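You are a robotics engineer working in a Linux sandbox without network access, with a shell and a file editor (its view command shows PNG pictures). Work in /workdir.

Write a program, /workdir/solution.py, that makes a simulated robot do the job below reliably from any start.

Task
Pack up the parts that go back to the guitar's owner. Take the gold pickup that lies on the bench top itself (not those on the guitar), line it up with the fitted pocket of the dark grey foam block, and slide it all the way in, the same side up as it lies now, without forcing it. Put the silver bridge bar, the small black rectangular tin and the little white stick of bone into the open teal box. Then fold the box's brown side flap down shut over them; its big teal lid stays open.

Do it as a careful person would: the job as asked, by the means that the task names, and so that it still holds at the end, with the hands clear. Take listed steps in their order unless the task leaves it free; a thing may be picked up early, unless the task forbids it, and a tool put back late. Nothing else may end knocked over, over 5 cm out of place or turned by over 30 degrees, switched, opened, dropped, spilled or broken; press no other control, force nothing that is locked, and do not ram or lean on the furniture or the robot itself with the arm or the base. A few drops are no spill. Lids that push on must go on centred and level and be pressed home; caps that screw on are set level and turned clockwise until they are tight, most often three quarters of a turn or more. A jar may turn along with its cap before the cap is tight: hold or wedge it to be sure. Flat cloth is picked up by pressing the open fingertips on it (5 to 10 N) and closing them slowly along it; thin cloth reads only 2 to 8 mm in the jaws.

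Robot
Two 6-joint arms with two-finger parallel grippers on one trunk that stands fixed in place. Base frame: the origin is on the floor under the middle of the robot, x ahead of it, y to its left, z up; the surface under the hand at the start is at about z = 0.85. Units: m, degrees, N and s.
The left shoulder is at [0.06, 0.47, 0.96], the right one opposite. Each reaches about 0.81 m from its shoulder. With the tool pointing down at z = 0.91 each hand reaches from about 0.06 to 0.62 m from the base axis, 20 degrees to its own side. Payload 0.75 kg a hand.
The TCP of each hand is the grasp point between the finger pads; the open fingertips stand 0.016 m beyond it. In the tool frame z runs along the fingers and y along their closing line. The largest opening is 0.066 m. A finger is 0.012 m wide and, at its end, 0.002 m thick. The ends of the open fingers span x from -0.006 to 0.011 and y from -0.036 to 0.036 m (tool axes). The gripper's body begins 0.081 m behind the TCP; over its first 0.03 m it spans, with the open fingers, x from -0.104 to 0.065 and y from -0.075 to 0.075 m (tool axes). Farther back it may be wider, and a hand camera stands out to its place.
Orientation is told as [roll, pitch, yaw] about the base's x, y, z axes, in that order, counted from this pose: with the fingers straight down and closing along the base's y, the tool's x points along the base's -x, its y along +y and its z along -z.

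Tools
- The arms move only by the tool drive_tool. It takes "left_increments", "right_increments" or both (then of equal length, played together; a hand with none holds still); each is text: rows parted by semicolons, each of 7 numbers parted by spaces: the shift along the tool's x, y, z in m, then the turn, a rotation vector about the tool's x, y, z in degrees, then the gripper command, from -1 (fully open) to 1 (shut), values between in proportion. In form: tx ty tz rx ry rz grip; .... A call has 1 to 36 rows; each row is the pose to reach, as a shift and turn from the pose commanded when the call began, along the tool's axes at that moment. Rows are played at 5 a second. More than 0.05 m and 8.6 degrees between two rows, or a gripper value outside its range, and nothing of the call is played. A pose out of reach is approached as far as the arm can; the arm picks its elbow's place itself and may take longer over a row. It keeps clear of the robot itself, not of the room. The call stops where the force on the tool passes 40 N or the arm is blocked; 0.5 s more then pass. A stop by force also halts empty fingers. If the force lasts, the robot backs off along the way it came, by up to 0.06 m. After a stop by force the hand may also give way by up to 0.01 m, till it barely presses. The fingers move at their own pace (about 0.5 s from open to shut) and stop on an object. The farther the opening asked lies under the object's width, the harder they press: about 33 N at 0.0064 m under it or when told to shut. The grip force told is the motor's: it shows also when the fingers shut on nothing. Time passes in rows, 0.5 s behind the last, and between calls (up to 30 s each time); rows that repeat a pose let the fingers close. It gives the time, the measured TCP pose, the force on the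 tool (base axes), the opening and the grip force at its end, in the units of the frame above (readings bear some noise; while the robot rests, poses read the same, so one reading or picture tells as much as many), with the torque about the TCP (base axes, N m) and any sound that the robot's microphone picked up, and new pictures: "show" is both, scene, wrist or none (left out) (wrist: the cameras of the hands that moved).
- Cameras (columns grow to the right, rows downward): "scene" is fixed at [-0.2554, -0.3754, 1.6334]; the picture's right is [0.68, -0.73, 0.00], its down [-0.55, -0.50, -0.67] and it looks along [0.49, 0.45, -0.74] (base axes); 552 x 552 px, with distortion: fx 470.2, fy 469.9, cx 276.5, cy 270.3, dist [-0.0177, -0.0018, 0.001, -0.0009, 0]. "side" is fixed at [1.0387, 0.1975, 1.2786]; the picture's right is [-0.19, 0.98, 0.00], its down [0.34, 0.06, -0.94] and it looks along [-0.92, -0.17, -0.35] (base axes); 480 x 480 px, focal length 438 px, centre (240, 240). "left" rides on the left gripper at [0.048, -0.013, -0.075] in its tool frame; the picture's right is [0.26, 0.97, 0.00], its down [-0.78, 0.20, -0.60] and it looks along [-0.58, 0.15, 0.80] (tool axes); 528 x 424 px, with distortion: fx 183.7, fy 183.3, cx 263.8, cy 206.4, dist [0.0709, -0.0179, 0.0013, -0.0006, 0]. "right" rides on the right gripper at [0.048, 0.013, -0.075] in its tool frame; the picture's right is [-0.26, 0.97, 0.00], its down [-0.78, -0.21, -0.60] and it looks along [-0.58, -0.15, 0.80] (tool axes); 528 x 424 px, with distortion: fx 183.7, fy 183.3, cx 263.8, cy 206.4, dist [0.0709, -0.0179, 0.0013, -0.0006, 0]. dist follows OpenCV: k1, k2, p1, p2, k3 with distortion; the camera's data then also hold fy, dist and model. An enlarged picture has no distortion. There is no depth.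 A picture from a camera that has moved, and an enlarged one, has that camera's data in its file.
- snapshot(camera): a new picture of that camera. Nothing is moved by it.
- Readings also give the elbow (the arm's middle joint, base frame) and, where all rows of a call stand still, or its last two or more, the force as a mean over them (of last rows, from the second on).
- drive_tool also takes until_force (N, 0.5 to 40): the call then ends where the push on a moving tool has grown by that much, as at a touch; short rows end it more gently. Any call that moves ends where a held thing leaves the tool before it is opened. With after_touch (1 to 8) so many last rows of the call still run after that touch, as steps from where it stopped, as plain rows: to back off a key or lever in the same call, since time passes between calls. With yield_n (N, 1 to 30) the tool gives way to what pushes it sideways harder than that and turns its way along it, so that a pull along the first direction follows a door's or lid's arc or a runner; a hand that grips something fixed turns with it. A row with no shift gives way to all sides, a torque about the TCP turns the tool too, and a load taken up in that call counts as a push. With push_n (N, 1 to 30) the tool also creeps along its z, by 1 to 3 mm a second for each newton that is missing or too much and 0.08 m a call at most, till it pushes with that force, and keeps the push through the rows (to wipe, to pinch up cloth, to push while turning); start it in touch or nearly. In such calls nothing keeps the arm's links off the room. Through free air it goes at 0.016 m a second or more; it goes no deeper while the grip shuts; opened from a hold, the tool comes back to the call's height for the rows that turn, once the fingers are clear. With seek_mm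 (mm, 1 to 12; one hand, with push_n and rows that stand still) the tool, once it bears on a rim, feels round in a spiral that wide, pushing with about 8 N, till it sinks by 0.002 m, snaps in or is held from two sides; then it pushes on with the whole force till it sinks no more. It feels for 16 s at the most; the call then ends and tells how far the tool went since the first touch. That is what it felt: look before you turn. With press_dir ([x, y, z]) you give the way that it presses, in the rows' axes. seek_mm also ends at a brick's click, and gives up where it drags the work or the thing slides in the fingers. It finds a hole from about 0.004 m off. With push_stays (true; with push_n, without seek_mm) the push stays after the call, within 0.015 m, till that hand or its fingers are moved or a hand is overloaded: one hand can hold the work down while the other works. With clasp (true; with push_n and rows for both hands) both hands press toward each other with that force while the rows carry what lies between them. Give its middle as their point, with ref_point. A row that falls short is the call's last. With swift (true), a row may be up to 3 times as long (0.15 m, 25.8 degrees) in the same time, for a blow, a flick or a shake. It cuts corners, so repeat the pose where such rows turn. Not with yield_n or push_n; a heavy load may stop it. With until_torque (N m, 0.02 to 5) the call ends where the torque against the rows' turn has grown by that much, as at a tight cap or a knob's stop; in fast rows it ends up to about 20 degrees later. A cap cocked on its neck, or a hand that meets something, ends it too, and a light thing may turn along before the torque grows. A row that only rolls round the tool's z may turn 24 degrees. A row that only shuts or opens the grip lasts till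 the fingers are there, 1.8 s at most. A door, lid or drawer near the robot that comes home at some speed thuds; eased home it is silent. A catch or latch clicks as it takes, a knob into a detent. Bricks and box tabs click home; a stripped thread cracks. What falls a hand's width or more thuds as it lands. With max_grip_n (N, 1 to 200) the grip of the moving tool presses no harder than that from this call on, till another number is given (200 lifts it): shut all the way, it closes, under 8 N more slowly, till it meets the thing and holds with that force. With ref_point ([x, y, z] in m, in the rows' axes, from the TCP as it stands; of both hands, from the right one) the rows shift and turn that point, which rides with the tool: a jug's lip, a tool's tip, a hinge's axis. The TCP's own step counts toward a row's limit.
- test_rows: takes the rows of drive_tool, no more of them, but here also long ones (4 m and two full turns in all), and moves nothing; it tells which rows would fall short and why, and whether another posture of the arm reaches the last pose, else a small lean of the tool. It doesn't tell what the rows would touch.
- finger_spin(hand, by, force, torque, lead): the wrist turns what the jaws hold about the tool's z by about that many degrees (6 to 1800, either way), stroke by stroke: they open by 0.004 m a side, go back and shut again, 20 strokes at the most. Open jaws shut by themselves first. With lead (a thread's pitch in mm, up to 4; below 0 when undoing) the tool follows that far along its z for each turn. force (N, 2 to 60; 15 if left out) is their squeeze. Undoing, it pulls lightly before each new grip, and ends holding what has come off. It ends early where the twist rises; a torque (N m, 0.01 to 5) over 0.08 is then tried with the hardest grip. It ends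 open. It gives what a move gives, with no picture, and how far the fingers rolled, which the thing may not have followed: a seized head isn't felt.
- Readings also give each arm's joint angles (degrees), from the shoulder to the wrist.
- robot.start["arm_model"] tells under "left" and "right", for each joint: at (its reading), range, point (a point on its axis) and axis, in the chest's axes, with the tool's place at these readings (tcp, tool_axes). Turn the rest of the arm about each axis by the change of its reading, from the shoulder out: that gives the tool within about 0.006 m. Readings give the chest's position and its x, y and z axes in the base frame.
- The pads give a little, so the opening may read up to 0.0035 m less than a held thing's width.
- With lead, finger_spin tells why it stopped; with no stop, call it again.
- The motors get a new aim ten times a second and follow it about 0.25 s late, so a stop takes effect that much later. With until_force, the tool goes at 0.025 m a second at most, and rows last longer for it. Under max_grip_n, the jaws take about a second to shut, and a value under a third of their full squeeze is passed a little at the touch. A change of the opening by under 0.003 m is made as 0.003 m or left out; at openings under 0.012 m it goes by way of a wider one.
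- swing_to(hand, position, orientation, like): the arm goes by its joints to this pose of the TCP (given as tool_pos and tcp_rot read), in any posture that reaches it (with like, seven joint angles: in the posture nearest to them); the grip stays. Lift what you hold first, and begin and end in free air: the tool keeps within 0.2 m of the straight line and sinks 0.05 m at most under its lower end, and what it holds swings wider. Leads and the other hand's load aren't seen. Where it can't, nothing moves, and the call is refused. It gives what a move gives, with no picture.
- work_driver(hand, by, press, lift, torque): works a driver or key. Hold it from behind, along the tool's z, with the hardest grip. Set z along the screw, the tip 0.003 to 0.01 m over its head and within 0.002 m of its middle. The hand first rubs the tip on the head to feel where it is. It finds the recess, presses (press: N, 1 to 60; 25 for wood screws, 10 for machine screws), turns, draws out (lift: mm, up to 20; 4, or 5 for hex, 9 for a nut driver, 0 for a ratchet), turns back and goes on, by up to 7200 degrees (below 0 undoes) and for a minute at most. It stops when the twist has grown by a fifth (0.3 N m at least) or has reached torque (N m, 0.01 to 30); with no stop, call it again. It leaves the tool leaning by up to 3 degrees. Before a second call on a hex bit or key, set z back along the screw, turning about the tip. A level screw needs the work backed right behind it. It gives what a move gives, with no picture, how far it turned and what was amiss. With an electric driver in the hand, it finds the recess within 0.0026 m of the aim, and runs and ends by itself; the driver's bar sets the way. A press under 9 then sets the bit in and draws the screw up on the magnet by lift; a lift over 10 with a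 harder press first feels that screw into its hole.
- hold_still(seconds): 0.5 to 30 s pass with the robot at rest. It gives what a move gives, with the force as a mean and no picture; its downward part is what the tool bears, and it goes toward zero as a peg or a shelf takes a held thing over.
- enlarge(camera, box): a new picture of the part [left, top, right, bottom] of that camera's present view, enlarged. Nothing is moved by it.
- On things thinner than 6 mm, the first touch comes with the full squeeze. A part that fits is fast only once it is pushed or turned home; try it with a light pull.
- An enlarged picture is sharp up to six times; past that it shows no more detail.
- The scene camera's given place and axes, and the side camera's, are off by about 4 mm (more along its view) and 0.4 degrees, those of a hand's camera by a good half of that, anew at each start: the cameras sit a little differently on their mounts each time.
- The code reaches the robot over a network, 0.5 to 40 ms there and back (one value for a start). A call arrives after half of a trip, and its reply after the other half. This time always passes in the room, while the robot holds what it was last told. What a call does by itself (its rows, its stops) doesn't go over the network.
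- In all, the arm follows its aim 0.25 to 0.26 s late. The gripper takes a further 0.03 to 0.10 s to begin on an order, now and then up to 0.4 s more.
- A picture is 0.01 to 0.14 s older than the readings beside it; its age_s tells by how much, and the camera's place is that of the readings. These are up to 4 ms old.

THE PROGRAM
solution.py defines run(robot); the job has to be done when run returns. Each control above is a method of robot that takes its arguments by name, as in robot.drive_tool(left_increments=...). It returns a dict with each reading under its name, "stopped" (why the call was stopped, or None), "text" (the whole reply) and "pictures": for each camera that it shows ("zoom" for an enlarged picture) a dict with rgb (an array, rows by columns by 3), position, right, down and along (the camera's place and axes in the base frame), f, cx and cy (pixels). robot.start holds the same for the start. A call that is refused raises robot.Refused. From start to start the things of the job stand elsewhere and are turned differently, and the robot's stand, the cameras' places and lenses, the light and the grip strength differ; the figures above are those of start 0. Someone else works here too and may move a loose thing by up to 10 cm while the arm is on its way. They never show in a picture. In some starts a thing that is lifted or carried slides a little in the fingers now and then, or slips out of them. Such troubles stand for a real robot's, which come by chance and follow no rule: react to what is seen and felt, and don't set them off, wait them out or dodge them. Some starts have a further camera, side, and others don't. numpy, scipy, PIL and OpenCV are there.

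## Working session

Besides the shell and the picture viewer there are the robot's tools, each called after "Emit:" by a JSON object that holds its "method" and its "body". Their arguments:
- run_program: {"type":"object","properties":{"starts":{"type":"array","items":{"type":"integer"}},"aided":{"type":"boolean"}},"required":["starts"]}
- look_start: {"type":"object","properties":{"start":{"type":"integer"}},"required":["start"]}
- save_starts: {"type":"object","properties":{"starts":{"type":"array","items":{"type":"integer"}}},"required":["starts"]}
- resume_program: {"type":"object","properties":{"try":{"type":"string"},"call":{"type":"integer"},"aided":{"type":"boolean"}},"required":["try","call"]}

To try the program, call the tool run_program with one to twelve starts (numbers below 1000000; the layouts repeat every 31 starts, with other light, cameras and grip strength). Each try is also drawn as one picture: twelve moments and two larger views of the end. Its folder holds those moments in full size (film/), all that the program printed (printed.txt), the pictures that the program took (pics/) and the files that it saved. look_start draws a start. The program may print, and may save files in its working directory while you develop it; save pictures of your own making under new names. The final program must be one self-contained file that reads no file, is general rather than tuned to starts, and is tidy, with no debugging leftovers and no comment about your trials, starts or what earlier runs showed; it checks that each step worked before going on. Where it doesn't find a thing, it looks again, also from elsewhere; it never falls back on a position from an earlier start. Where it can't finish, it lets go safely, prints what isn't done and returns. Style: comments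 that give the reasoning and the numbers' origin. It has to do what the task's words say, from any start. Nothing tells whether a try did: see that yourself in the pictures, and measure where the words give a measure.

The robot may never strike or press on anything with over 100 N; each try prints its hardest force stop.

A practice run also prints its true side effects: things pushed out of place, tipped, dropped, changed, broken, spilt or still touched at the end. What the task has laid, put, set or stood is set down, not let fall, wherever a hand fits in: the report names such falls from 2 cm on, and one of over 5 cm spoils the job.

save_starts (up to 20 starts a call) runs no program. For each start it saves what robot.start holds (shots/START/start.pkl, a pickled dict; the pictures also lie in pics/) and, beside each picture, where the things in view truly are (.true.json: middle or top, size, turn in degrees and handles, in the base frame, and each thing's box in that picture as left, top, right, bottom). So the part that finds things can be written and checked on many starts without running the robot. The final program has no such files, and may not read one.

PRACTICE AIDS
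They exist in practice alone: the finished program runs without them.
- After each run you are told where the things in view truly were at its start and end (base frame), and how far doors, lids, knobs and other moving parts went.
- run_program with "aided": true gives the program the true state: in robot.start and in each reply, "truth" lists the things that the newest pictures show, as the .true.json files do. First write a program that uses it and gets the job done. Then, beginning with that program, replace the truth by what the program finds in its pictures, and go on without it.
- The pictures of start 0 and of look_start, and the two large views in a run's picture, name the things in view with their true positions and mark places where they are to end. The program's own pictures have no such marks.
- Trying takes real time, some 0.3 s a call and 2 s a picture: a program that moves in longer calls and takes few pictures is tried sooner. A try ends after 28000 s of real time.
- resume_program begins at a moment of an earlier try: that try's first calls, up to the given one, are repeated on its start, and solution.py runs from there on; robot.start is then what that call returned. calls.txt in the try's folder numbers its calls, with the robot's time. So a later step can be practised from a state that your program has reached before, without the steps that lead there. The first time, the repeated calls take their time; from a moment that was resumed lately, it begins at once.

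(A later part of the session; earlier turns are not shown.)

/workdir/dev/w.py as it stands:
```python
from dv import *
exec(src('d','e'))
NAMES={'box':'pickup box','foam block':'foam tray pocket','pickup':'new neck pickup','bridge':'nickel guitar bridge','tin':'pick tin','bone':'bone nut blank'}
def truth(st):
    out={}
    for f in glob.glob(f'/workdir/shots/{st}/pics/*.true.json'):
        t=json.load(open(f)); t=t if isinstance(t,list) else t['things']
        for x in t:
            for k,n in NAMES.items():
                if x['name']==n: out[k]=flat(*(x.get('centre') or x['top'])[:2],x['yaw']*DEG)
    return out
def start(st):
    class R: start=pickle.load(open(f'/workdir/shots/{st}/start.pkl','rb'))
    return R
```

```bash
cd /workdir && cat src/e_hand.py src/f_plan.py src/g_eyes.py
```

```text
# ----------------------------------------------------------------------------
# The hand: its bulk, its camera, and getting about without touching anything
# ----------------------------------------------------------------------------

# Sections of a finger in the tool frame, mm: z, x from, x to, thickness.
FINGER = np.array([(-78, -30, 27, 24), (-56, -30, 27, 24), (-19, -15, 18, 19), (16, -6, 11, 3)])


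def finger_balls(opening):
    """Both fingers as balls: rows of x, y, z and radius."""
    z, share, side = grid([14.5, 12, 9, 5, 0, -6, -13, -21, -31, -43, -56, -70], np.linspace(0, 1, 4), (1, -1))
    low, high, thick = (np.interp(z, FINGER[:, 0], column) for column in FINGER.T[1:])
    return np.c_[low + thick / 2 + share * (high - low - thick), side * (opening / MM + thick) / 2,
                 z, thick / 2] * MM


def packed_balls(*spans):
    """Balls of 13 mm that fill a block, given by its ranges in mm."""
    centres = grid(*(np.linspace(a + 10, b - 10, round((b - a - 20) / 15) + 1) for a, b in spans))
    return np.c_[np.transpose(centres), np.full(len(centres[0]), 13)] * MM


BODY = np.vstack([packed_balls((-46, 30), (-76, 76), (-112, -78)),  # the fingers' rail
                  packed_balls((-106, -30), (-28, 28), (-150, -79)),  # the bracket opposite the camera
                  packed_balls((25, 66), (-28, 28), (-100, -62)),  # the camera
                  [(0, 0, z, 0.045) for z in (-0.13, -0.16, -0.19, -0.22)]])  # the wrist
FOREARM = np.array([(0, 0, z, 0.04) for z in np.arange(0.1, 0.3, 0.03)])
CLUTTER_X, CLUTTER_TOP = 0.49, TABLE + 0.06  # the guitar and the tools that lie behind the work


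def fingertip_shape():
    """The ends of the open fingers as the hand camera sees them."""
    faces, blanks = [], []
    for side in (1, -1):
        tip = np.array([(-1.25, 0, 16), (9.1, 0, 16), (9.1, 2, 16)])
        waist = np.array([(-13.3, 3.2, -19), (17.5, 3.5, -19), (15.05, 19, -19)])
        tip, waist, root = ((ring + (0, 33, 0)) * (1, side, 1) for ring in (tip, waist, 1.3 * waist - 0.3 * tip))
        faces += walls(tip, waist, DARK)[1:]
        blanks += walls(waist, root, DARK)[1:]
    return Shape(faces, blanks, spacing=1.5)


def crowding(gap):
    """Cost of a clearance: nothing from 12 mm on, and ruled out at none."""
    return np.inf if gap <= 0 else max(0, 1 - gap / (12 * MM)) ** 2


class Hand(Arm):
    def __init__(self, robot, side, things):
        super().__init__(robot, side)
        self.things = things
        self.camera = Camera(robot, side)
        self.mount = inverse(self.read) @ self.camera.plain.pose
        self.calibrated = False
        self.load, self.hold = None, None  # the thing in the fingers, and its pose in the tool frame

    def masked(self, view, hide_load=True):
        """Mark the fingers, their feet and the load as in the way."""
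        view.free[:] = 1
        for side in (1, -1):
            rings = [[(x, side * (self.width / 2 / MM + y), z + 1) for x in (low, high) for y in (-1, thick)]
                     for z, low, high, thick in FINGER[1:]]
            foot = [(x, side * y, -52) for x in (-60, 20) for y in (self.width / 2 / MM, 80)]
            for part in (rings[0] + rings[1], rings[1] + rings[2], foot):
                view.hide(carry(self.pose, np.array(part) * MM))
        if self.load and hide_load:
            view.hide(carry(self.pose @ self.hold, self.load.shape.points * 1.05))
        return view

    def look(self, points, hide_load=True):
        self.camera.plain.pose = self.pose @ self.mount
        return self.masked(self.camera.zoom(points), hide_load)

    def faces(self, thing):
        """Whether most of the thing is in the camera's picture, and near."""
        view = self.masked_plain()
        return (view.shows(view.pixels(thing.outline())).mean() > 0.6
                and np.linalg.norm((thing.pose - view.pose)[:3, 3]) < 0.35 and self.sees(self.q, thing))

    def masked_plain(self):
        self.camera.plain.pose = self.pose @ self.mount
        return self.masked(self.camera.plain)

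    def sight_fingers(self):
        """Fit the open fingers, which tell how the camera really sits on the hand."""
        shape = fingertip_shape()
        self.camera.plain.pose = self.mount
        return Sighting(self.camera.zoom(shape.points * (1.3, 1.2, 1.3)), shape, np.eye(4),
                        np.repeat([2.5 * MM, 1e-5], 3), 8 * MM)

    def gap(self, centres, radii, ignore=None, wary=True):
        """Least distance from balls to the known things, less the doubt about their places."""
        solids = [(thing.pose @ frame, half, 2 if thing.seen_by is self else 10 if self.calibrated else 25)
                  for thing in self.things if thing.pose is not None and thing not in (ignore, self.load)
                  for frame, half in thing.solids]
        if not solids:
            return np.inf
        frames, halves, doubts = (np.array(part) for part in zip(*solids))
        frames = inverse(frames)
        local = frames[:, :3, :3] @ centres.reshape(-1, 3).T + frames[:, :3, 3:]
        outside = np.maximum(np.abs(local) - halves[..., None], 0)
        distance = np.sqrt((outside * outside).sum(1)) - wary * doubts[:, None] * MM
        return (distance.min(0).reshape(centres.shape[:-1]) - radii).min()

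    def clearance(self, q, opening=None, ignore=None):
        """Least room around fingers, load, hand and forearm over a stack of joint angles."""
        forearm, tool = self.frames(q)
        front = finger_balls(self.width if opening is None else opening)
        if self.load:
            points = carry(self.hold, self.load.shape.points[::4])
            front = np.vstack([front, np.c_[points, np.full(len(points), MM)]])
        body = np.concatenate([carry(tool, BODY[:, :3]), carry(forearm, FOREARM[:, :3])], 1)
        radii = np.r_[BODY[:, 3], FOREARM[:, 3]]
        ground = np.where(body[..., 0] + radii > CLUTTER_X, CLUTTER_TOP, TABLE + 0.01)
        return min((body[..., 2] - radii - ground).min(), self.gap(body, radii),
                   self.gap(carry(tool, front[:, :3]), front[:, 3], ignore))

    def sees(self, q, thing):
        """Whether nothing stands between the camera and the thing."""
        eye = (self.pose_at(q) @ self.mount)[:3, 3]
        ends = carry(thing.pose, thing.size * [(-0.3, 0, 1), (0.3, 0, 1)])
        return self.gap(np.linspace(ends + 0.1 * (eye - ends), eye, 60), 0, thing, wary=False) > 2 * MM

    def choose(self, paths, costs, extra_cost, purpose):
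        """The cheapest of many tool paths that the arm can follow: its index and joint angles.

        Costs count in radians of lean. extra_cost(index, joint angles) is dear to
        work out, so it is asked only of paths that can still win.
        """
        q = self.joints_for(paths)
        spare = self.spare(q).min(-1)
        costs = costs + 0.3 * np.clip(1 - spare / (15 * DEG), 0, 1) + 0.02 * np.abs(q[:, 0, 5] - self.q[5])
        best, least = None, np.inf
        for index in np.argsort(costs):
            if costs[index] >= least:
                break
            if spare[index] > 0:
                total = costs[index] + extra_cost(index, q[index])
                if total < least:
                    best, least = index, total
        if best is None:
            raise Trouble(f"the {self.side} hand has no room to {purpose}")
        return best, q[best]

    def heading(self, point):
        """A turn about z that makes x point from the shoulder toward the point."""
        return turn("z", np.arctan2(*(point - self.shoulder)[1::-1]))

    def vantage(self, point, distance, outward=0, sideways=0, spin=0, thing=None):
        """Joint angles that aim the fingers at the point, as near as may be to the view asked for."""
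        leans = np.arange(-40, 51, 10)
        far, out, side, spun = grid((1, 1.3, 1.7), leans, leans[:-1], np.arange(-150, 151, 30))
        poses = (shift(*point) @ self.heading(point) @ turn("y", -out * DEG) @ turn("x", side * DEG)
                 @ turn("z", spun * DEG) @ DOWN @ shift(z=-far * distance))
        costs = 0.7 * (far - 1) + (np.hypot(out - outward, side - sideways) + 0.15 * np.abs(spun - spin)) * DEG

        def extra_cost(_, q):
            return crowding(self.clearance(q) - 8 * MM) if not thing or self.sees(q[0], thing) else np.inf

        return self.choose(poses[:, None], costs, extra_cost, "look")[1][0]

    def exits(self, q, height):
        """Postures at that height above and around q, leaning out as far as reach needs."""
        pose = self.pose_at(q)
        heading = self.heading(pose[:3, 3])
        leaned = heading @ turn("y", -np.arange(0, 50, 8) * DEG) @ heading.T @ shift(*-pose[:3, 3]) @ pose
        for aside, way in [(0, 0), *zip(*grid((0.05, 0.11), np.arange(6) * 60 * DEG))]:
            x, y = pose[:2, 3] + aside * np.array([np.cos(way), np.sin(way)])
            postures = self.joints_for(shift(x, y, max(height, pose[2, 3])) @ leaned)
            yield from ((aside, posture) for posture in postures[self.spare(postures) > 2 * DEG][:1])

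    def route(self, goal):
        """The lowest way to goal that keeps 15 mm from things, or as much as its ends do."""
        ends = np.array([self.q, goal])
        room = min(15 * MM, self.clearance(ends) - 2 * MM)
        low = self.pose_at(ends)[:, 2, 3].min()

        def clear(a, b):
            steps = self.subdivide([a, b], 0.015)
            return self.pose_at(steps)[:, 2, 3].min() > low - 8 * MM and self.clearance(steps) >= room

        if clear(*ends):
            return [goal]
        for height in np.arange(low + 0.02, TABLE + 0.34, 0.03):
            outs, ins = ([way for way in self.exits(end, height) if clear(end, way[1])] for end in ends)
            for (_, a), (_, b) in sorted(((a, b) for a in outs for b in ins), key=lambda p: p[0][0] + p[1][0]):
                if clear(a, b):
                    return [a, b, goal]
        raise Trouble(f"the {self.side} hand finds no free way")

    def travel(self, goal):
        self.follow(self.route(goal))

    def go_straight(self, poses, stride=0.01, free=True):
        """Follow tool poses that lie close together."""
        q = self.joints_for(np.array(poses))
        if self.spare(q).min() < -2 * DEG:
            raise Trouble(f"the {self.side} hand cannot reach")
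        self.follow(q, stride, free)


# ----------------------------------------------------------------------------
# Choosing how to take, seat, set down and fold. Each plan weighs many tool
# paths and gives back the one that leans least and has room and reach.
# ----------------------------------------------------------------------------

FINGER_ROOM = 12 * MM  # the fingers open this much wider than the thing
RELEASE = 7 * MM  # and this much to let go of it
HOVER = np.array([75, 50, 25, 12, 0]) * MM  # heights of an approach, along the tool


def plan_grasp(hand, thing, onward=None):
    """Returns the tool pose in the thing's frame and the width between the fingers.

    onward(hold) adds the cost of what is to be done with the thing, held that way.
    """
    length, width = thing.size[:2]
    if thing.name == "pickup":
        # The fingers cannot enter the pocket, so they take only the top 9 mm.
        along, spin, pitch, roll = grid([0], (0, 180), np.arange(-30, 31, 10), [0])
        height = (PICKUP_BODY[2] - 9) * MM
    else:
        along, spin, pitch, roll = grid(np.arange(-3, 4) * length / 8, (0, 180, 90, 270),
                                        np.arange(-48, 49, 12), np.arange(-30, 31, 10))
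        height = 1.5 * MM
    endwise = spin % 180 == 90
    widths = np.where(endwise, length, width)
    pitch, roll = pitch * DEG, roll * DEG
    height = height + 6 * MM * np.abs(np.sin(pitch)) + (widths / 2 + 2 * MM) * np.abs(np.sin(roll))
    grasps = (shift(along, 0, height) @ turn("z", spin * DEG) @ turn("y", pitch) @ turn("x", roll)
              @ DOWN @ inverse(TIP))
    costs = np.abs(pitch) + 3 * np.abs(roll) + 2.5 * np.abs(along) / length + 0.7 * endwise
    costs[(widths + FINGER_ROOM > WIDE_OPEN) | (endwise & (along != 0)) | (height > 0.75 * thing.size[2])] = np.inf

    def extra_cost(index, q):
        cost = crowding(hand.clearance(q, widths[index] + FINGER_ROOM, ignore=thing))
        return cost + onward(inverse(grasps[index])) if onward and cost < np.inf else cost

    best, _ = hand.choose(thing.pose @ grasps[:, None] @ shift(z=-HOVER), costs, extra_cost,
                          f"take the {thing.name}")
    return grasps[best], widths[best]


def seating_poses(corner):
    """The pickup's way into the pocket, in the foam's frame; corner is a pair of signs.

    It has only 0.8 mm of play a side, less than the arm can aim. So it is tipped
    until one corner hangs lowest, that corner is dipped in 3 mm short of the
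    pocket's corner and slid home, and then the pickup is levelled while it leans
    on those two walls, which square it up.
    """
    # Inward from the pocket's corner and above the rim (mm), share of the tilt.
    inward, above, tilt = np.array([(3, 22, 1), (3, 6, 1), (3, -3, 1), (-0.5, -3, 1), (-1.2, -3, 0.5),
                                    (-2, -3.5, 0), (-1.2, -7, 0)]).T
    sx, sy = corner
    return (shift(sx * (POCKET[0] / 2 - inward) * MM, sy * (POCKET[1] / 2 - inward) * MM, (FOAM_TOP + above) * MM)
            @ turn("y", sx * tilt * 5.5 * DEG) @ turn("x", -sy * tilt * 10 * DEG)
            @ shift(-sx * PICKUP_BODY[0] / 2 * MM, -sy * PICKUP_BODY[1] / 2 * MM))


def plan_seating(hand, foam, hold):
    """Returns the pickup's poses in the foam's frame, and what they cost."""
    ways = np.array([seating_poses(corner) @ turn("z", spin)
                     for corner in zip(*grid((1, -1), (1, -1))) for spin in (0, np.pi)])
    paths = foam.pose @ ways @ inverse(hold)

    def extra_cost(_, q):
        return crowding(hand.clearance(q, PICKUP_BODY[1] * MM + FINGER_ROOM, ignore=foam))

    best, q = hand.choose(paths, 0.3 * np.arccos(-paths[:, 0, 2, 2]), extra_cost, "seat the pickup")
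    return ways[best], extra_cost(best, q)


def plan_placing(hand, box, slot):
    """Tool poses in the box's frame that lower the load to the floor, as near slot as may be.

    The fingers widen upward, so near a wall the hand has to lean away from it.
    """
    places, leans = np.arange(-44, 45, 8) * MM, np.arange(-24, 25, 8) * DEG
    x, y, yaw, lean_x, lean_y = grid(places, places, np.arange(0, 360, 30) * DEG, leans, leans)
    parts = shift(x, y) @ turn("x", lean_x) @ turn("y", lean_y) @ turn("z", yaw)
    corners = carry(parts, np.transpose(grid((-0.5, 0.5), (-0.5, 0.5), [0])) * hand.load.size)
    tools = parts @ inverse(hand.hold)
    tips = carry(tools, finger_balls(hand.width + RELEASE)[:8, :3])
    drop = -np.minimum(corners[..., 2].min(1), tips[..., 2].min(1) - MM)  # of its middle, once let go
    costs = (8 * np.hypot(x - slot[0], y - slot[1]) + 5 * hand.load.size[0] * np.abs(np.sin(yaw - slot[2]))
             + 25 * drop + 0.3 * np.hypot(lean_x, lean_y))
    # The load stays 5 mm from the walls, and the fingers cross the rim well inside it.
    fits = ((np.abs(corners[..., :2]).max((1, 2)) < 57 * MM) & (drop < 12 * MM)
            & (np.abs((tools @ shift(z=-0.04))[:, :2, 3]).max(1) < 36 * MM))
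    paths = shift(z=np.array([72, 50, 32, 16, BOX_FLOOR]) * MM + drop[fits, None]) @ tools[fits, None]
    best, _ = hand.choose(box.pose @ paths, costs[fits],
                          lambda _, q: crowding(hand.clearance(q, hand.width + RELEASE)),
                          f"set the {hand.load.name} down")
    return paths[best]


def fingertip_arc(start):
    """The shut fingertips' way from behind the flap to its closed place: x, z from the hinge.

    Up to upright the flap's edge rides on the side of the fingers, which rise a
    little faster than it does, so that they lift it and do not shove the light
    box. From there the tips press on its back, 48 mm from the hinge, and they aim
    8 mm past shut, which presses the flap home with about 8 N.
    """
    angle = np.linspace(start, 0, 13)
    raised = np.clip((angle - 90 * DEG) / (36 * DEG), 0, 1)
    radius = np.interp(angle, [80 * DEG, 90 * DEG], [48, 61.7])
    drop = np.interp(angle, [80 * DEG, 90 * DEG], [0, 12]) + 6 * raised
    arc = np.c_[radius * np.cos(angle) - 9 * np.sin(angle), radius * np.sin(angle) - drop]
    behind = arc[0] + (-10 * np.sin(start), 8 * max(np.cos(start), 0))
    return np.vstack([behind + (0, 35), behind + (0, 12), behind, arc, arc[-1] - (0, 8)])


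def plan_folding(hand, box, start):
    """Tool poses in the box's frame that fold the flap down from the angle start, and their cost."""
    y, spin, out, side = grid((-20, -35, 0), np.arange(0, 360, 30) * DEG, np.arange(0, 41, 10) * DEG,
                              np.arange(-20, 21, 10) * DEG)
    heading = turn("z", -yaw_of(box.pose)) @ hand.heading(box.pose[:3, 3])
    turns = heading @ turn("y", -out) @ turn("x", side) @ heading.T @ turn("z", spin) @ DOWN
    x, z = (fingertip_arc(start) + FLAP_HINGE[[0, 2], 3]).T
    paths = shift(x * MM, y[:, None] * MM, z * MM) @ turns[:, None] @ inverse(TIP)
    # The fingers' backs slope, and so does a hand that leans over the flap: both would bear down on it.
    costs = (np.hypot(out, side) + 0.4 * np.abs(np.sin(spin)) + 3 * np.maximum(-turns[:, 0, 2], 0)
             + 0.004 * np.abs(y + 20))

    def extra_cost(_, q):
        return crowding(hand.clearance(q, 0))

    best, q = hand.choose(box.pose @ paths, costs, extra_cost, "fold the flap")
    return paths[best], costs[best] + extra_cost(best, q)


# ----------------------------------------------------------------------------
# Finding the things
# ----------------------------------------------------------------------------

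BENCH_X = (0.2, 0.56)  # from the bench's edge to the guitar
ENOUGH, SURE = 0.55, 0.75  # shares of a thing's edges that are found


def level(pose, z=TABLE):
    return flat(*pose[:2, 3], yaw_of(pose), z)


def top_of(thing):
    return thing.pose[:3, 3] + (0, 0, thing.size[2])


def apart(thing, a, b):
    """How far the thing's corners lie from each other at the two poses."""
    corners = np.transpose(grid((-0.5, 0.5), (-0.5, 0.5), [0])) * thing.size
    return np.linalg.norm(carry(a, corners) - carry(b, corners), axis=1).max()


def over(thing, points):
    """Which of the points lie within the thing's outline, seen from above."""
    return (np.abs(carry(inverse(thing.pose), points)[:, :2]) < thing.size[:2] / 2).all(1)


def doubts(hand):
    """How far a thing may be off its guess, off the bench and out of level, by who looks."""
    height, tilt = (5, 0.6) if hand is None else (1.5, 0.6) if hand.calibrated else (12, 4)
    return np.array([10 * MM, 10 * MM, height * MM, tilt * DEG, tilt * DEG, 8 * DEG])


def cells_for(thing, things, x_range, y_range):
    """Where the thing could lie: on the free bench or, if it is small, on the box's floor."""
    cells = np.transpose(grid(np.arange(*x_range, thing.grain), np.arange(*y_range, thing.grain), [TABLE]))
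    for other in things:
        if other is not thing and other.pose is not None and other.size[2] > thing.size[2] / 2:
            if other.name == "box" and thing.size[2] < 0.02:
                cells[over(other, cells), 2] += BOX_FLOOR * MM
            elif other.size[1] >= thing.size[1]:
                cells = cells[~over(other, cells)]
    return cells


def search(view, thing, cells, hand):
    """The best fit of the thing on any of the cells, if it is a good one."""
    fits = [Sighting(view, thing.shape, pose, doubts(hand), 1.5 * thing.grain)
            for pose in likely_poses(view, thing.shape, cells, thing.yaws, thing.grain, 5)]
    return max((fit for fit in fits if fit.support > ENOUGH), key=lambda fit: fit.support, default=None)


def spot(hand, thing, radius=0.03):
    """Look for the thing within radius of where it was, without moving. Returns the sighting."""
    view = hand.look(thing.outline(radius / 2))
    fit = Sighting(view, thing.shape, thing.pose, doubts(hand), 1.5 * thing.grain)
    if fit.support < SURE:
        cells = cells_for(thing, hand.things, *(thing.pose[:2, 3:] + (-radius, radius)))
        other = search(view, thing, cells, hand)
        fit = other if other and other.support > fit.support + 0.05 else fit
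    if fit.support < ENOUGH:
        return None
    thing.pose = level(fit.pose, fit.guess[2, 3])
    thing.seen_by = hand if hand.calibrated else None
    return fit


def sweep(thing, things, zone, camera=None, hand=None):
    """Search a stretch of the bench in one picture of a fixed camera or of the hand's."""
    height = np.ptp(thing.shape.points[:, 2])
    frame = np.transpose(grid(*zone, (TABLE, TABLE + height)))
    fit = search(hand.look(frame) if hand else camera.zoom(frame), thing, cells_for(thing, things, *zone), hand)
    return fit and level(fit.pose, fit.guess[2, 3])


def flap_angle(hand, box):
    """Measure how far the flap stands open; the box is fitted anew in the same picture."""
    view = hand.look(box.outline(0.01))
    angles = np.array([0, 10, 25, 45, 70, 100, 126]) * DEG
    fit = max((Sighting(view, box_shape(angle), box.pose, doubts(hand), 10 * MM) for angle in angles[[0, -1]]),
              key=lambda fit: fit.support)
    if fit.support < ENOUGH:
        raise Trouble("the box is not where it was")
    box.pose, hinge = level(fit.pose), fit.pose @ in_metres(FLAP_HINGE)
    only_hinge = np.array([0.5 * MM, 0.5 * MM, 0.5 * MM, 0.2 * DEG, 15 * DEG, 0.2 * DEG])
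    flap = max((Sighting(view, flap_shape(), hinge @ turn("y", -angle), only_hinge, 6 * MM) for angle in angles),
               key=lambda fit: fit.support)
    if flap.support < 0.4:
        raise Trouble("the flap cannot be made out")
    return -as_step(inverse(hinge) @ flap.pose)[4]
```

```bash
cd /workdir && cat src/h_job.py dev/hook.py dev/r2.py dev/lg.py dev/mk.sh
```

```text
# ----------------------------------------------------------------------------
# The job
# ----------------------------------------------------------------------------

# Views for calibration: distance, and outward lean, sideways lean and spin in degrees.
CALIBRATION_VIEWS = [(0.2, 0, 0, 0), (0.12, -10, 22, 60), (0.1, 25, 0, -20), (0.12, -10, -22, -70),
                     (0.15, 10, 15, -40), (0.15, 10, -15, 40), (0.18, 0, 0, 90)]
# Where each part is to lie in the box: x, y and yaw. Apart, they leave room for the fingers.
SLOTS = {"bridge": (-0.05, 0, np.pi / 2), "tin": (0.008, -0.024, 0), "bone": (0.008, 0.024, 0)}
TRIES = 6


class Job:
    def __init__(self, robot):
        self.things = make_things()
        self.box, self.foam, self.pickup, *self.parts = self.things
        self.left, self.right = (Hand(robot, side, self.things) for side in ("left", "right"))
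        self.cameras = [Camera(robot, name) for name in ("scene", "side") if name in robot.start["pictures"]]

    # ---- Getting ready

    def rest_posture(self, hand):
        """Drawn in before its own shoulder, above the box's lid and out of the other's way."""
        return hand.joints_for(shift(0.25, 1.05 * hand.shoulder[1], TABLE + 0.25) @ DOWN)

    def park(self, hand):
        hand.travel(self.rest_posture(hand))
        hand.set_opening(WIDE_OPEN)

    def wake(self, hand):
        """Rise clear of the lid, whose place is not known yet, and find the camera's true seat."""
        hand.follow([next(hand.exits(hand.q, TABLE + 0.27))[1], self.rest_posture(hand)])
        fingers = hand.sight_fingers()
        if fingers.support > ENOUGH:
            hand.mount = inverse(fingers.pose) @ hand.mount

    def survey(self):
        """A first idea of where the things lie; each is looked at closely before it is touched."""
        for thing in self.things:
            for camera in self.cameras:
                if thing.pose is None:
                    thing.pose = sweep(thing, self.things, (BENCH_X, thing.zone), camera=camera)

    def calibrate(self, hand, thing):
        """Look at one large thing from several sides until the looks agree on the arm's offsets."""
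        looks, anchor = [], thing.pose
        for distance, *angles in CALIBRATION_VIEWS:
            if thing.pose is not None:
                hand.travel(hand.vantage(top_of(thing), distance + thing.size[2] / 2, *angles))
            fit = thing.pose is not None and spot(hand, thing, 0.08) or self.locate(hand, thing)
            anchor = fit.pose if anchor is None else anchor
            looks.append((hand.motors, inverse(hand.pose) @ fit.pose, fit.covariance))
            thing.pose, worst = hand.calibrate(looks, anchor[:2, 3])
            if worst > 6:  # the thing was moved, or a look was wrong
                looks = looks[-1:]
                thing.pose, _ = hand.calibrate(looks, anchor[:2, 3])
            if len(looks) == 4:
                hand.calibrated, thing.seen_by = True, hand
                return
        raise Trouble(f"the {hand.side} hand's looks at the {thing.name} do not agree")

    # ---- Looking

    def guesses(self, hand, thing):
        """Places where the thing may be: where it was, then wherever a camera finds its like."""
        yield thing.pose
        thing.pose = None
        for aside in (0, 0.16, -0.16):
            low, high = np.add(thing.zone, aside)
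            for camera in self.cameras:
                yield sweep(thing, self.things, (BENCH_X, (low, high)), camera=camera)
            for x in (0.3, 0.45):
                hand.travel(hand.vantage(np.array([x, (low + high) / 2, TABLE]), 0.26))
                yield sweep(thing, self.things, ((x - 0.11, x + 0.11), (low, high)), hand=hand)

    def locate(self, hand, thing):
        """A fresh, close sighting of the thing by this hand."""
        fit = thing.pose is not None and hand.faces(thing) and spot(hand, thing)
        if fit:
            return fit
        for guess in self.guesses(hand, thing):
            if guess is not None:
                thing.pose, thing.seen_by = guess, None
                hand.travel(hand.vantage(top_of(thing), 0.06 + thing.size[0] * 0.8, thing=thing))
                fit = spot(hand, thing, 0.05)
                if fit:
                    return fit
                thing.pose = None
        raise Trouble(f"the {thing.name} is not to be seen")

    def sight_load(self, hand):
        """See how the pickup sits in the fingers: they fix its yaw and roll, but not the rest."""
        guess = hand.pose @ hand.hold
        view = hand.look(carry(guess, hand.load.shape.points * 1.3), hide_load=False)
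        fit = Sighting(view, hand.load.shape, guess, [4 * MM, MM, 3 * MM, 2 * DEG, 6 * DEG, 2 * DEG], 5 * MM)
        if fit.support < 0.4:
            raise Trouble("the pickup cannot be made out in the fingers")
        hand.hold = inverse(hand.pose) @ fit.pose
        return fit

    # ---- The steps

    def take(self, hand, thing, onward=None):
        self.locate(hand, thing)
        grasp, width = plan_grasp(hand, thing, onward)
        planned = thing.pose
        hand.set_opening(width + FINGER_ROOM)
        hand.travel(hand.joints_for(planned @ grasp @ shift(z=-HOVER[0])))
        for height in HOVER[2:4]:  # looking twice on the way down, since it may be moved meanwhile
            if not spot(hand, thing) or apart(thing, thing.pose, planned) > 12 * MM:
                raise Trouble(f"the {thing.name} is not where it was")
            hand.go_straight([thing.pose @ grasp @ shift(z=-height)])
        hand.settle(hand.joints_for(thing.pose @ grasp @ shift(z=-HOVER[3])))
        q = hand.joints_for(thing.pose @ grasp)
        hand.follow([q], 0.005, free=False)
        if hand.miss(q)[2] < -4 * MM:
            raise Trouble(f"the fingers landed on something at the {thing.name}")
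        hand.set_opening(0)
        if not max(width - 4.5 * MM, MM) < hand.width < width + 4 * MM:
            raise Trouble(f"the fingers missed the {thing.name}")
        hand.load, hand.hold, hand.origin = thing, inverse(grasp), thing.pose
        hand.go_straight(thing.pose @ grasp @ shift(z=-HOVER[2::-1]))

    def seat_pickup(self):
        hand, foam, pickup = self.left, self.foam, self.pickup

        def onward(hold):
            try:
                return plan_seating(hand, foam, hold)[1]
            except Trouble:
                return np.inf

        if not hand.load:
            self.take(hand, pickup, onward)
        self.sight_load(hand)
        way, _ = plan_seating(hand, foam, hand.hold)
        planned = foam.pose
        hand.travel(hand.joints_for(planned @ way[0] @ inverse(hand.hold)))
        for _ in range(2):
            if not spot(hand, foam) or apart(foam, foam.pose, planned) > 15 * MM:
                self.locate(hand, foam)
                raise Trouble("the foam block is not where it was")
            self.sight_load(hand)
            q = hand.joints_for(foam.pose @ way[1] @ inverse(hand.hold))
            hand.follow([q], 0.006)
            hand.settle(q)
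        hand.go_straight(foam.pose @ way[2:] @ inverse(hand.hold), 0.002, free=False)
        spot(hand, foam)
        corners = carry(inverse(foam.pose) @ self.sight_load(hand).pose, rectangle(*PICKUP_BODY[:2], 0) * MM)
        if corners[:, 2].max() > (FOAM_TOP - 2.5) * MM:
            raise Trouble("the pickup caught on the pocket's rim")
        hand.set_opening(PICKUP_BODY[1] * MM + FINGER_ROOM)
        hand.load, pickup.pose = None, level(foam.pose @ way[-1], TABLE + POCKET_FLOOR * MM)
        hand.go_straight([shift(z=0.05) @ hand.pose])
        spot(hand, pickup)

    def pack(self, part):
        hand, box = self.right, self.box
        if not hand.load:
            self.take(hand, part)
        path = plan_placing(hand, box, SLOTS[part.name])
        planned = box.pose
        hand.travel(hand.joints_for(planned @ path[0]))
        self.locate(hand, box) if not spot(hand, box) else None
        if apart(box, box.pose, planned) > 15 * MM:
            raise Trouble("the box is not where it was")
        hand.travel(hand.joints_for(box.pose @ path[0]))
        hand.go_straight(box.pose @ path[1:-1])
        hand.go_straight(box.pose @ path[-1:], 0.005, free=False)
        hand.set_opening(max(hand.width + RELEASE + 2 * MM, 13 * MM))
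        part.pose = level(hand.pose @ hand.hold, TABLE + BOX_FLOOR * MM)
        hand.load = None
        hand.go_straight(box.pose @ path[-2::-1])
        hand.set_opening(hand.opening + 0.015)
        spot(hand, part) or self.locate(hand, part)
        if not over(box, part.pose[None, :3, 3])[0]:
            raise Trouble(f"the {part.name} is not in the box")

    def look_at_flap(self, hand):
        """From a slant across the hinge, where the height of the flap's edge shows."""
        hand.set_opening(WIDE_OPEN)
        across = (hand.heading(self.box.pose[:3, 3]).T @ self.box.pose)[:2, 0]
        outward, sideways = 20 * across * np.sign(across[0])
        hand.travel(hand.vantage(top_of(self.box), 0.14, outward, sideways))
        return flap_angle(hand, self.box)

    def fold_flap(self):
        box = self.box
        standing, box.solids = box.solids, box.solids[:-1]
        plans = []
        for hand in (self.right, self.left):
            box.seen_by = hand
            try:
                path, cost = plan_folding(hand, box, FLAP_OPEN)
                plans.append((cost + 0.3 * (hand is self.left), hand, path))
            except Trouble:
                pass
        box.solids, box.seen_by = standing, None
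        _, hand, path = min(plans, key=lambda plan: plan[0])
        if hand is self.left:
            self.park(self.right)
        hand.travel(hand.vantage(top_of(box), 0.15))
        self.locate(hand, box)
        hand.set_opening(0)
        hand.travel(hand.joints_for(box.pose @ path[0]))
        hand.go_straight(box.pose @ path[1:3])
        hand.go_straight(box.pose @ path[3:], 0.006, free=False)
        hand.play([hand.command] * 4)
        hand.go_straight([shift(z=0.04) @ hand.pose])
        box.solids = box_solids(0)
        print("flap", self.look_at_flap(hand) / DEG)
        self.park(hand)

    # ---- Trying again

    def recover(self, hand):
        """After trouble: note a lost load, and draw back from whatever is near."""
        if hand.load:
            hand.set_opening(0)
            if hand.width < 2 * MM:
                hand.load.pose, hand.load.seen_by = level(hand.pose @ hand.hold), None
                hand.load = None
        if not hand.load:
            hand.set_opening(min(max(hand.opening, hand.width + FINGER_ROOM), WIDE_OPEN))
        depth = TABLE + 0.085 - hand.pose[2, 3]
        if depth > 0:
            q = hand.joints_for(np.array([hand.pose @ shift(z=-depth), shift(z=depth) @ hand.pose]))
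            hand.follow([max(q, key=lambda q: hand.clearance(q[None]) + min(hand.spare(q), 0))], 0.012)

    def persist(self, hand, step, *arguments):
        for _ in range(TRIES):
            try:
                step(*arguments)
                return True
            except Trouble as trouble:
                print(f"Trouble: {trouble}.")
                self.recover(hand)
        return False

    def run(self):
        left, right = self.left, self.right
        self.wake(left)
        self.wake(right)
        self.survey()
        self.persist(left, self.calibrate, left, self.foam)
        self.persist(left, self.locate, left, self.box)
        self.persist(left, self.seat_pickup)
        self.park(left)
        self.persist(right, self.calibrate, right, self.box)
        for part in self.parts:
            self.persist(right, self.locate, right, part)
        for part in self.parts:
            self.persist(right, self.pack, part)
        self.persist(right, self.fold_flap)


def run(robot):
    Job(robot).run()


# ---- dev hooks
import pickle, traceback, time
np.set_printoptions(suppress=True, linewidth=200, precision=1)
NAMES={'box':'pickup box','foam block':'foam tray pocket','pickup':'new neck pickup','bridge':'nickel guitar bridge','tin':'pick tin','bone':'bone nut blank'}
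LOG=[]; TRUTH={}; RAW={}; STATE={'tag':'','t':0}
def note_truth(r):
    for x in r.get('truth') or []:
        if x['name'] in('box flap','box lid','pick tin lid'):
            if abs(RAW.get(x['name'],x['now'])-x['now'])>1: print('   truth',x['name'],x['now'])
            RAW[x['name']]=x['now']
        if x['name']=='new neck pickup': RAW['pu']=(x['foot_top_z'],x['tilt'])
        for k,n in NAMES.items():
            if x['name']==n:
                T=flat(*(x.get('centre') or x['top'])[:2],x['yaw']*DEG)
                if k in TRUTH and np.linalg.norm((T-TRUTH[k])[:2,3])>.0025: print('   truth moved',k,(T-TRUTH[k])[:2,3]/MM,'yaw',round((yaw_of(T)-yaw_of(TRUTH[k]))/DEG),x.get('foot_top_z'),x.get('tilt'))
                TRUTH[k]=T
class Tap:
    def __init__(s,robot): s.r=robot; s.start=robot.start; note_truth(robot.start)
    def enlarge(s,**k):
        r=s.r.enlarge(**k); note_truth(r); STATE['pic']=r['pictures']['zoom']; STATE['n']=STATE.get('n',0)+1; return r
    def drive_tool(s,**k):
        r=s.r.drive_tool(**k); STATE['t']=r['time']; STATE['last']=r
        if r['stopped']: print('   STOPPED',r['stopped'])
        return r
    def __getattr__(s,n): return getattr(s.r,n)
_zoom=Camera.zoom
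def zoom(self,points):
    v=_zoom(self,points); p=STATE['pic']
    v.rec=dict(tag=STATE['tag'],cam=self.name,jpg=cv2.imencode('.png',p['rgb'])[1],f=p['f'],cx=p['cx'],cy=p['cy'],pose=v.pose.copy(),truth=dict(TRUTH),fits=[],free=None,t=STATE['t']); LOG.append(v); return v
Camera.zoom=zoom
def dump():
    for v in LOG: v.rec['free']=np.packbits(v.free)
    pickle.dump([v.rec for v in LOG],open('log.pkl','wb'))
def err(name,pose):
    if name not in TRUTH: return ''
    d=as_step(inverse(TRUTH[name])@pose); y=d[5]/DEG
    if name not in('box','foam block'): y=(yaw_of(pose)-yaw_of(TRUTH[name]))/DEG; y=(y+90)%180-90
    return f'err {(pose-TRUTH[name])[:3,3]/MM} yaw {y:.1f}'
_spot=spot
def spot(hand,thing,radius=.03):
    STATE['tag']='spot '+thing.name; g=thing.pose; f=_spot(hand,thing,radius); r=LOG[-1].rec; r.update(guess=g,radius=radius,motors=hand.motors.copy(),mount=hand.mount.copy(),offset=hand.offset.copy(),width=hand.width,calibrated=hand.calibrated,load=hand.load and hand.load.name)
    if f: r['fits'].append((thing.name,f.pose,f.support))
    print(f'  [{len(LOG)-1}] t{STATE["t"]:.0f} {hand.side[0]} spot {thing.name}',f'{f.support:.2f} d{(f.pose-g)[:3,3]/MM} {err(thing.name,f.pose)}' if f else 'NONE'); return f
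def wrap(cls,name,after):
    f=getattr(cls,name)
    def g(self,*a,**k):
        STATE['tag']=name; r=f(self,*a,**k); after(self,r,*a,**k); return r
    setattr(cls,name,g)
wrap(Hand,'sight_fingers',lambda s,r:print('  fingers',s.side,r.pose[:3,3]/MM,round(r.support,2)))
wrap(Arm,'calibrate',lambda s,r,looks,a:print('  calib',len(looks),s.offset/DEG,'worst %.1f'%r[1]))
def after_load(s,r,hand):
    LOG[-1].rec['fits'].append(('pickup',r.pose,r.support)); rel=inverse(s.foam.pose)@r.pose
    e=Rotation.from_matrix(rel[:3,:3]).as_euler('xyz',degrees=True); h=inverse(TIP@DOWN)@hand.hold
    print(f'  [{len(LOG)-1}] load {r.support:.2f} hold',h[:3,3]/MM,Rotation.from_matrix(h[:3,:3]).as_euler('xyz',degrees=True),'in foam',rel[:3,3]/MM,e,RAW.get('pu'))
wrap(Job,'sight_load',after_load)
wrap(Arm,'set_opening',lambda s,r,o:print(f'  grip {o/MM:.0f} -> {s.width/MM:.1f}'))
def after_follow(s,r,path,stride=0,free=True):
    if not free: print('  contact move miss',s.miss(path[-1])/MM,'F',STATE['last'][s.side+'_contact_force'])
wrap(Arm,'follow',after_follow)

_sweep=sweep
def sweep(thing,things,zone,camera=None,hand=None):
    STATE['tag']='sweep '+thing.name; p=_sweep(thing,things,zone,camera,hand); r=LOG[-1].rec; r.update(zone=zone,calibrated=hand and hand.calibrated)
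    if p is not None: r['fits'].append((thing.name,p,0))
    print(f'  [{len(LOG)-1}] sweep {r["cam"]} {thing.name}',err(thing.name,p) if p is not None else 'NONE'); return p
_fa=flap_angle
def flap_angle(hand,box):
    STATE['tag']='flap'; g=box.pose
    try: return _fa(hand,box)
    finally: LOG[-1].rec.update(guess=g,flap=RAW.get('box flap'))
_persist=Job.persist
def persist(self,hand,step,*a):
    print('==',step.__name__,[x.name for x in a if hasattr(x,'name')],'t',STATE['t'],'cpu %.0f'%time.process_time()); r=_persist(self,hand,step,*a)
    if not r: print('== FAILED')
    return r
Job.persist=persist
def run(robot):
    job=Job(Tap(robot))
    try: job.run(); print(RAW)
    except Exception: traceback.print_exc(file=__import__('sys').stdout)
    finally: dump(); print((' '*70+'\n')*30)
_survey=Job.survey
def survey(self):
    _survey(self)
    for t in self.things:
        if t.name in TRUTH and (t.pose is None or np.linalg.norm((t.pose-TRUTH[t.name])[:2,3])>.02): t.pose=TRUTH[t.name]; print('   AID',t.name)
    for cam in self.cameras[1:]:
        for t in self.things[:4]: sweep(t,self.things,(BENCH_X,t.zone),camera=cam)
Job.survey=survey
_cal=Job.calibrate
def calibrate(self,hand,thing):
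    _cal(self,hand,thing)
    y=.33 if hand.side=='left' else -.26
    for x in (.3,.45):
        hand.travel(hand.vantage(np.array([x,y,TABLE]),.26)); STATE['tag']='survey'; hand.look(np.transpose(grid((x-.11,x+.11),(y-.24,y+.24),[TABLE])))
Job.calibrate=calibrate
from w import *
def load(run): return pickle.load(open(glob.glob(f'/workdir/runs/{run}/log.pkl')[0],'rb'))
def view(r):
    v=View(dict(r,rgb=cv2.imdecode(r['jpg'],1)),r['pose']); v.free=np.unpackbits(r['free'])[:v.free.size].reshape(v.free.shape); return v
TH={t.name:t for t in make_things()}
def show(r,text=''):
    v=view(r); im=np.clip(v.image[:,:,::-1]*np.where(v.free[...,None],1,.7)+np.where(v.free[...,None],0,[40,0,40]),0,255).astype(np.uint8)
    fits=[(n,p,(0,255,0)) for n,p,s in r['fits']] or ([(r['tag'][5:],r['guess'],(0,0,255))] if 'guess' in r else [])
    for n,p,c in fits:
        for q in v.pixels(carry(p,TH[n].shape.edges(v,p)[0][::2])): cv2.circle(im,tuple(int(np.clip(a,-999,999)*16) for a in q),16,c,-1,cv2.LINE_AA,4)
    cv2.putText(im,f"{text} {r['cam']} {r['tag']} {[round(float(f[2]),2) for f in r['fits']]}",(3,20),0,.6,(255,255,0),2); return im
if __name__=='__main__':
    ims=[]
    for a in sys.argv[3:]:
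        if '_' in a: L=load(a)
        else:
            for i in (range(int(a.split('-')[0]),int(a.split('-')[1])+1) if '-' in a else [int(a)]): ims.append(show(L[i],str(i)))
    tile(ims,int(sys.argv[1]),int(sys.argv[2]),'/workdir/tmp/a.png')
#!/bin/sh
cd /workdir; cat src/*.py "$@" > solution.py; python3 -c "import ast;ast.parse(open('solution.py').read())"
```

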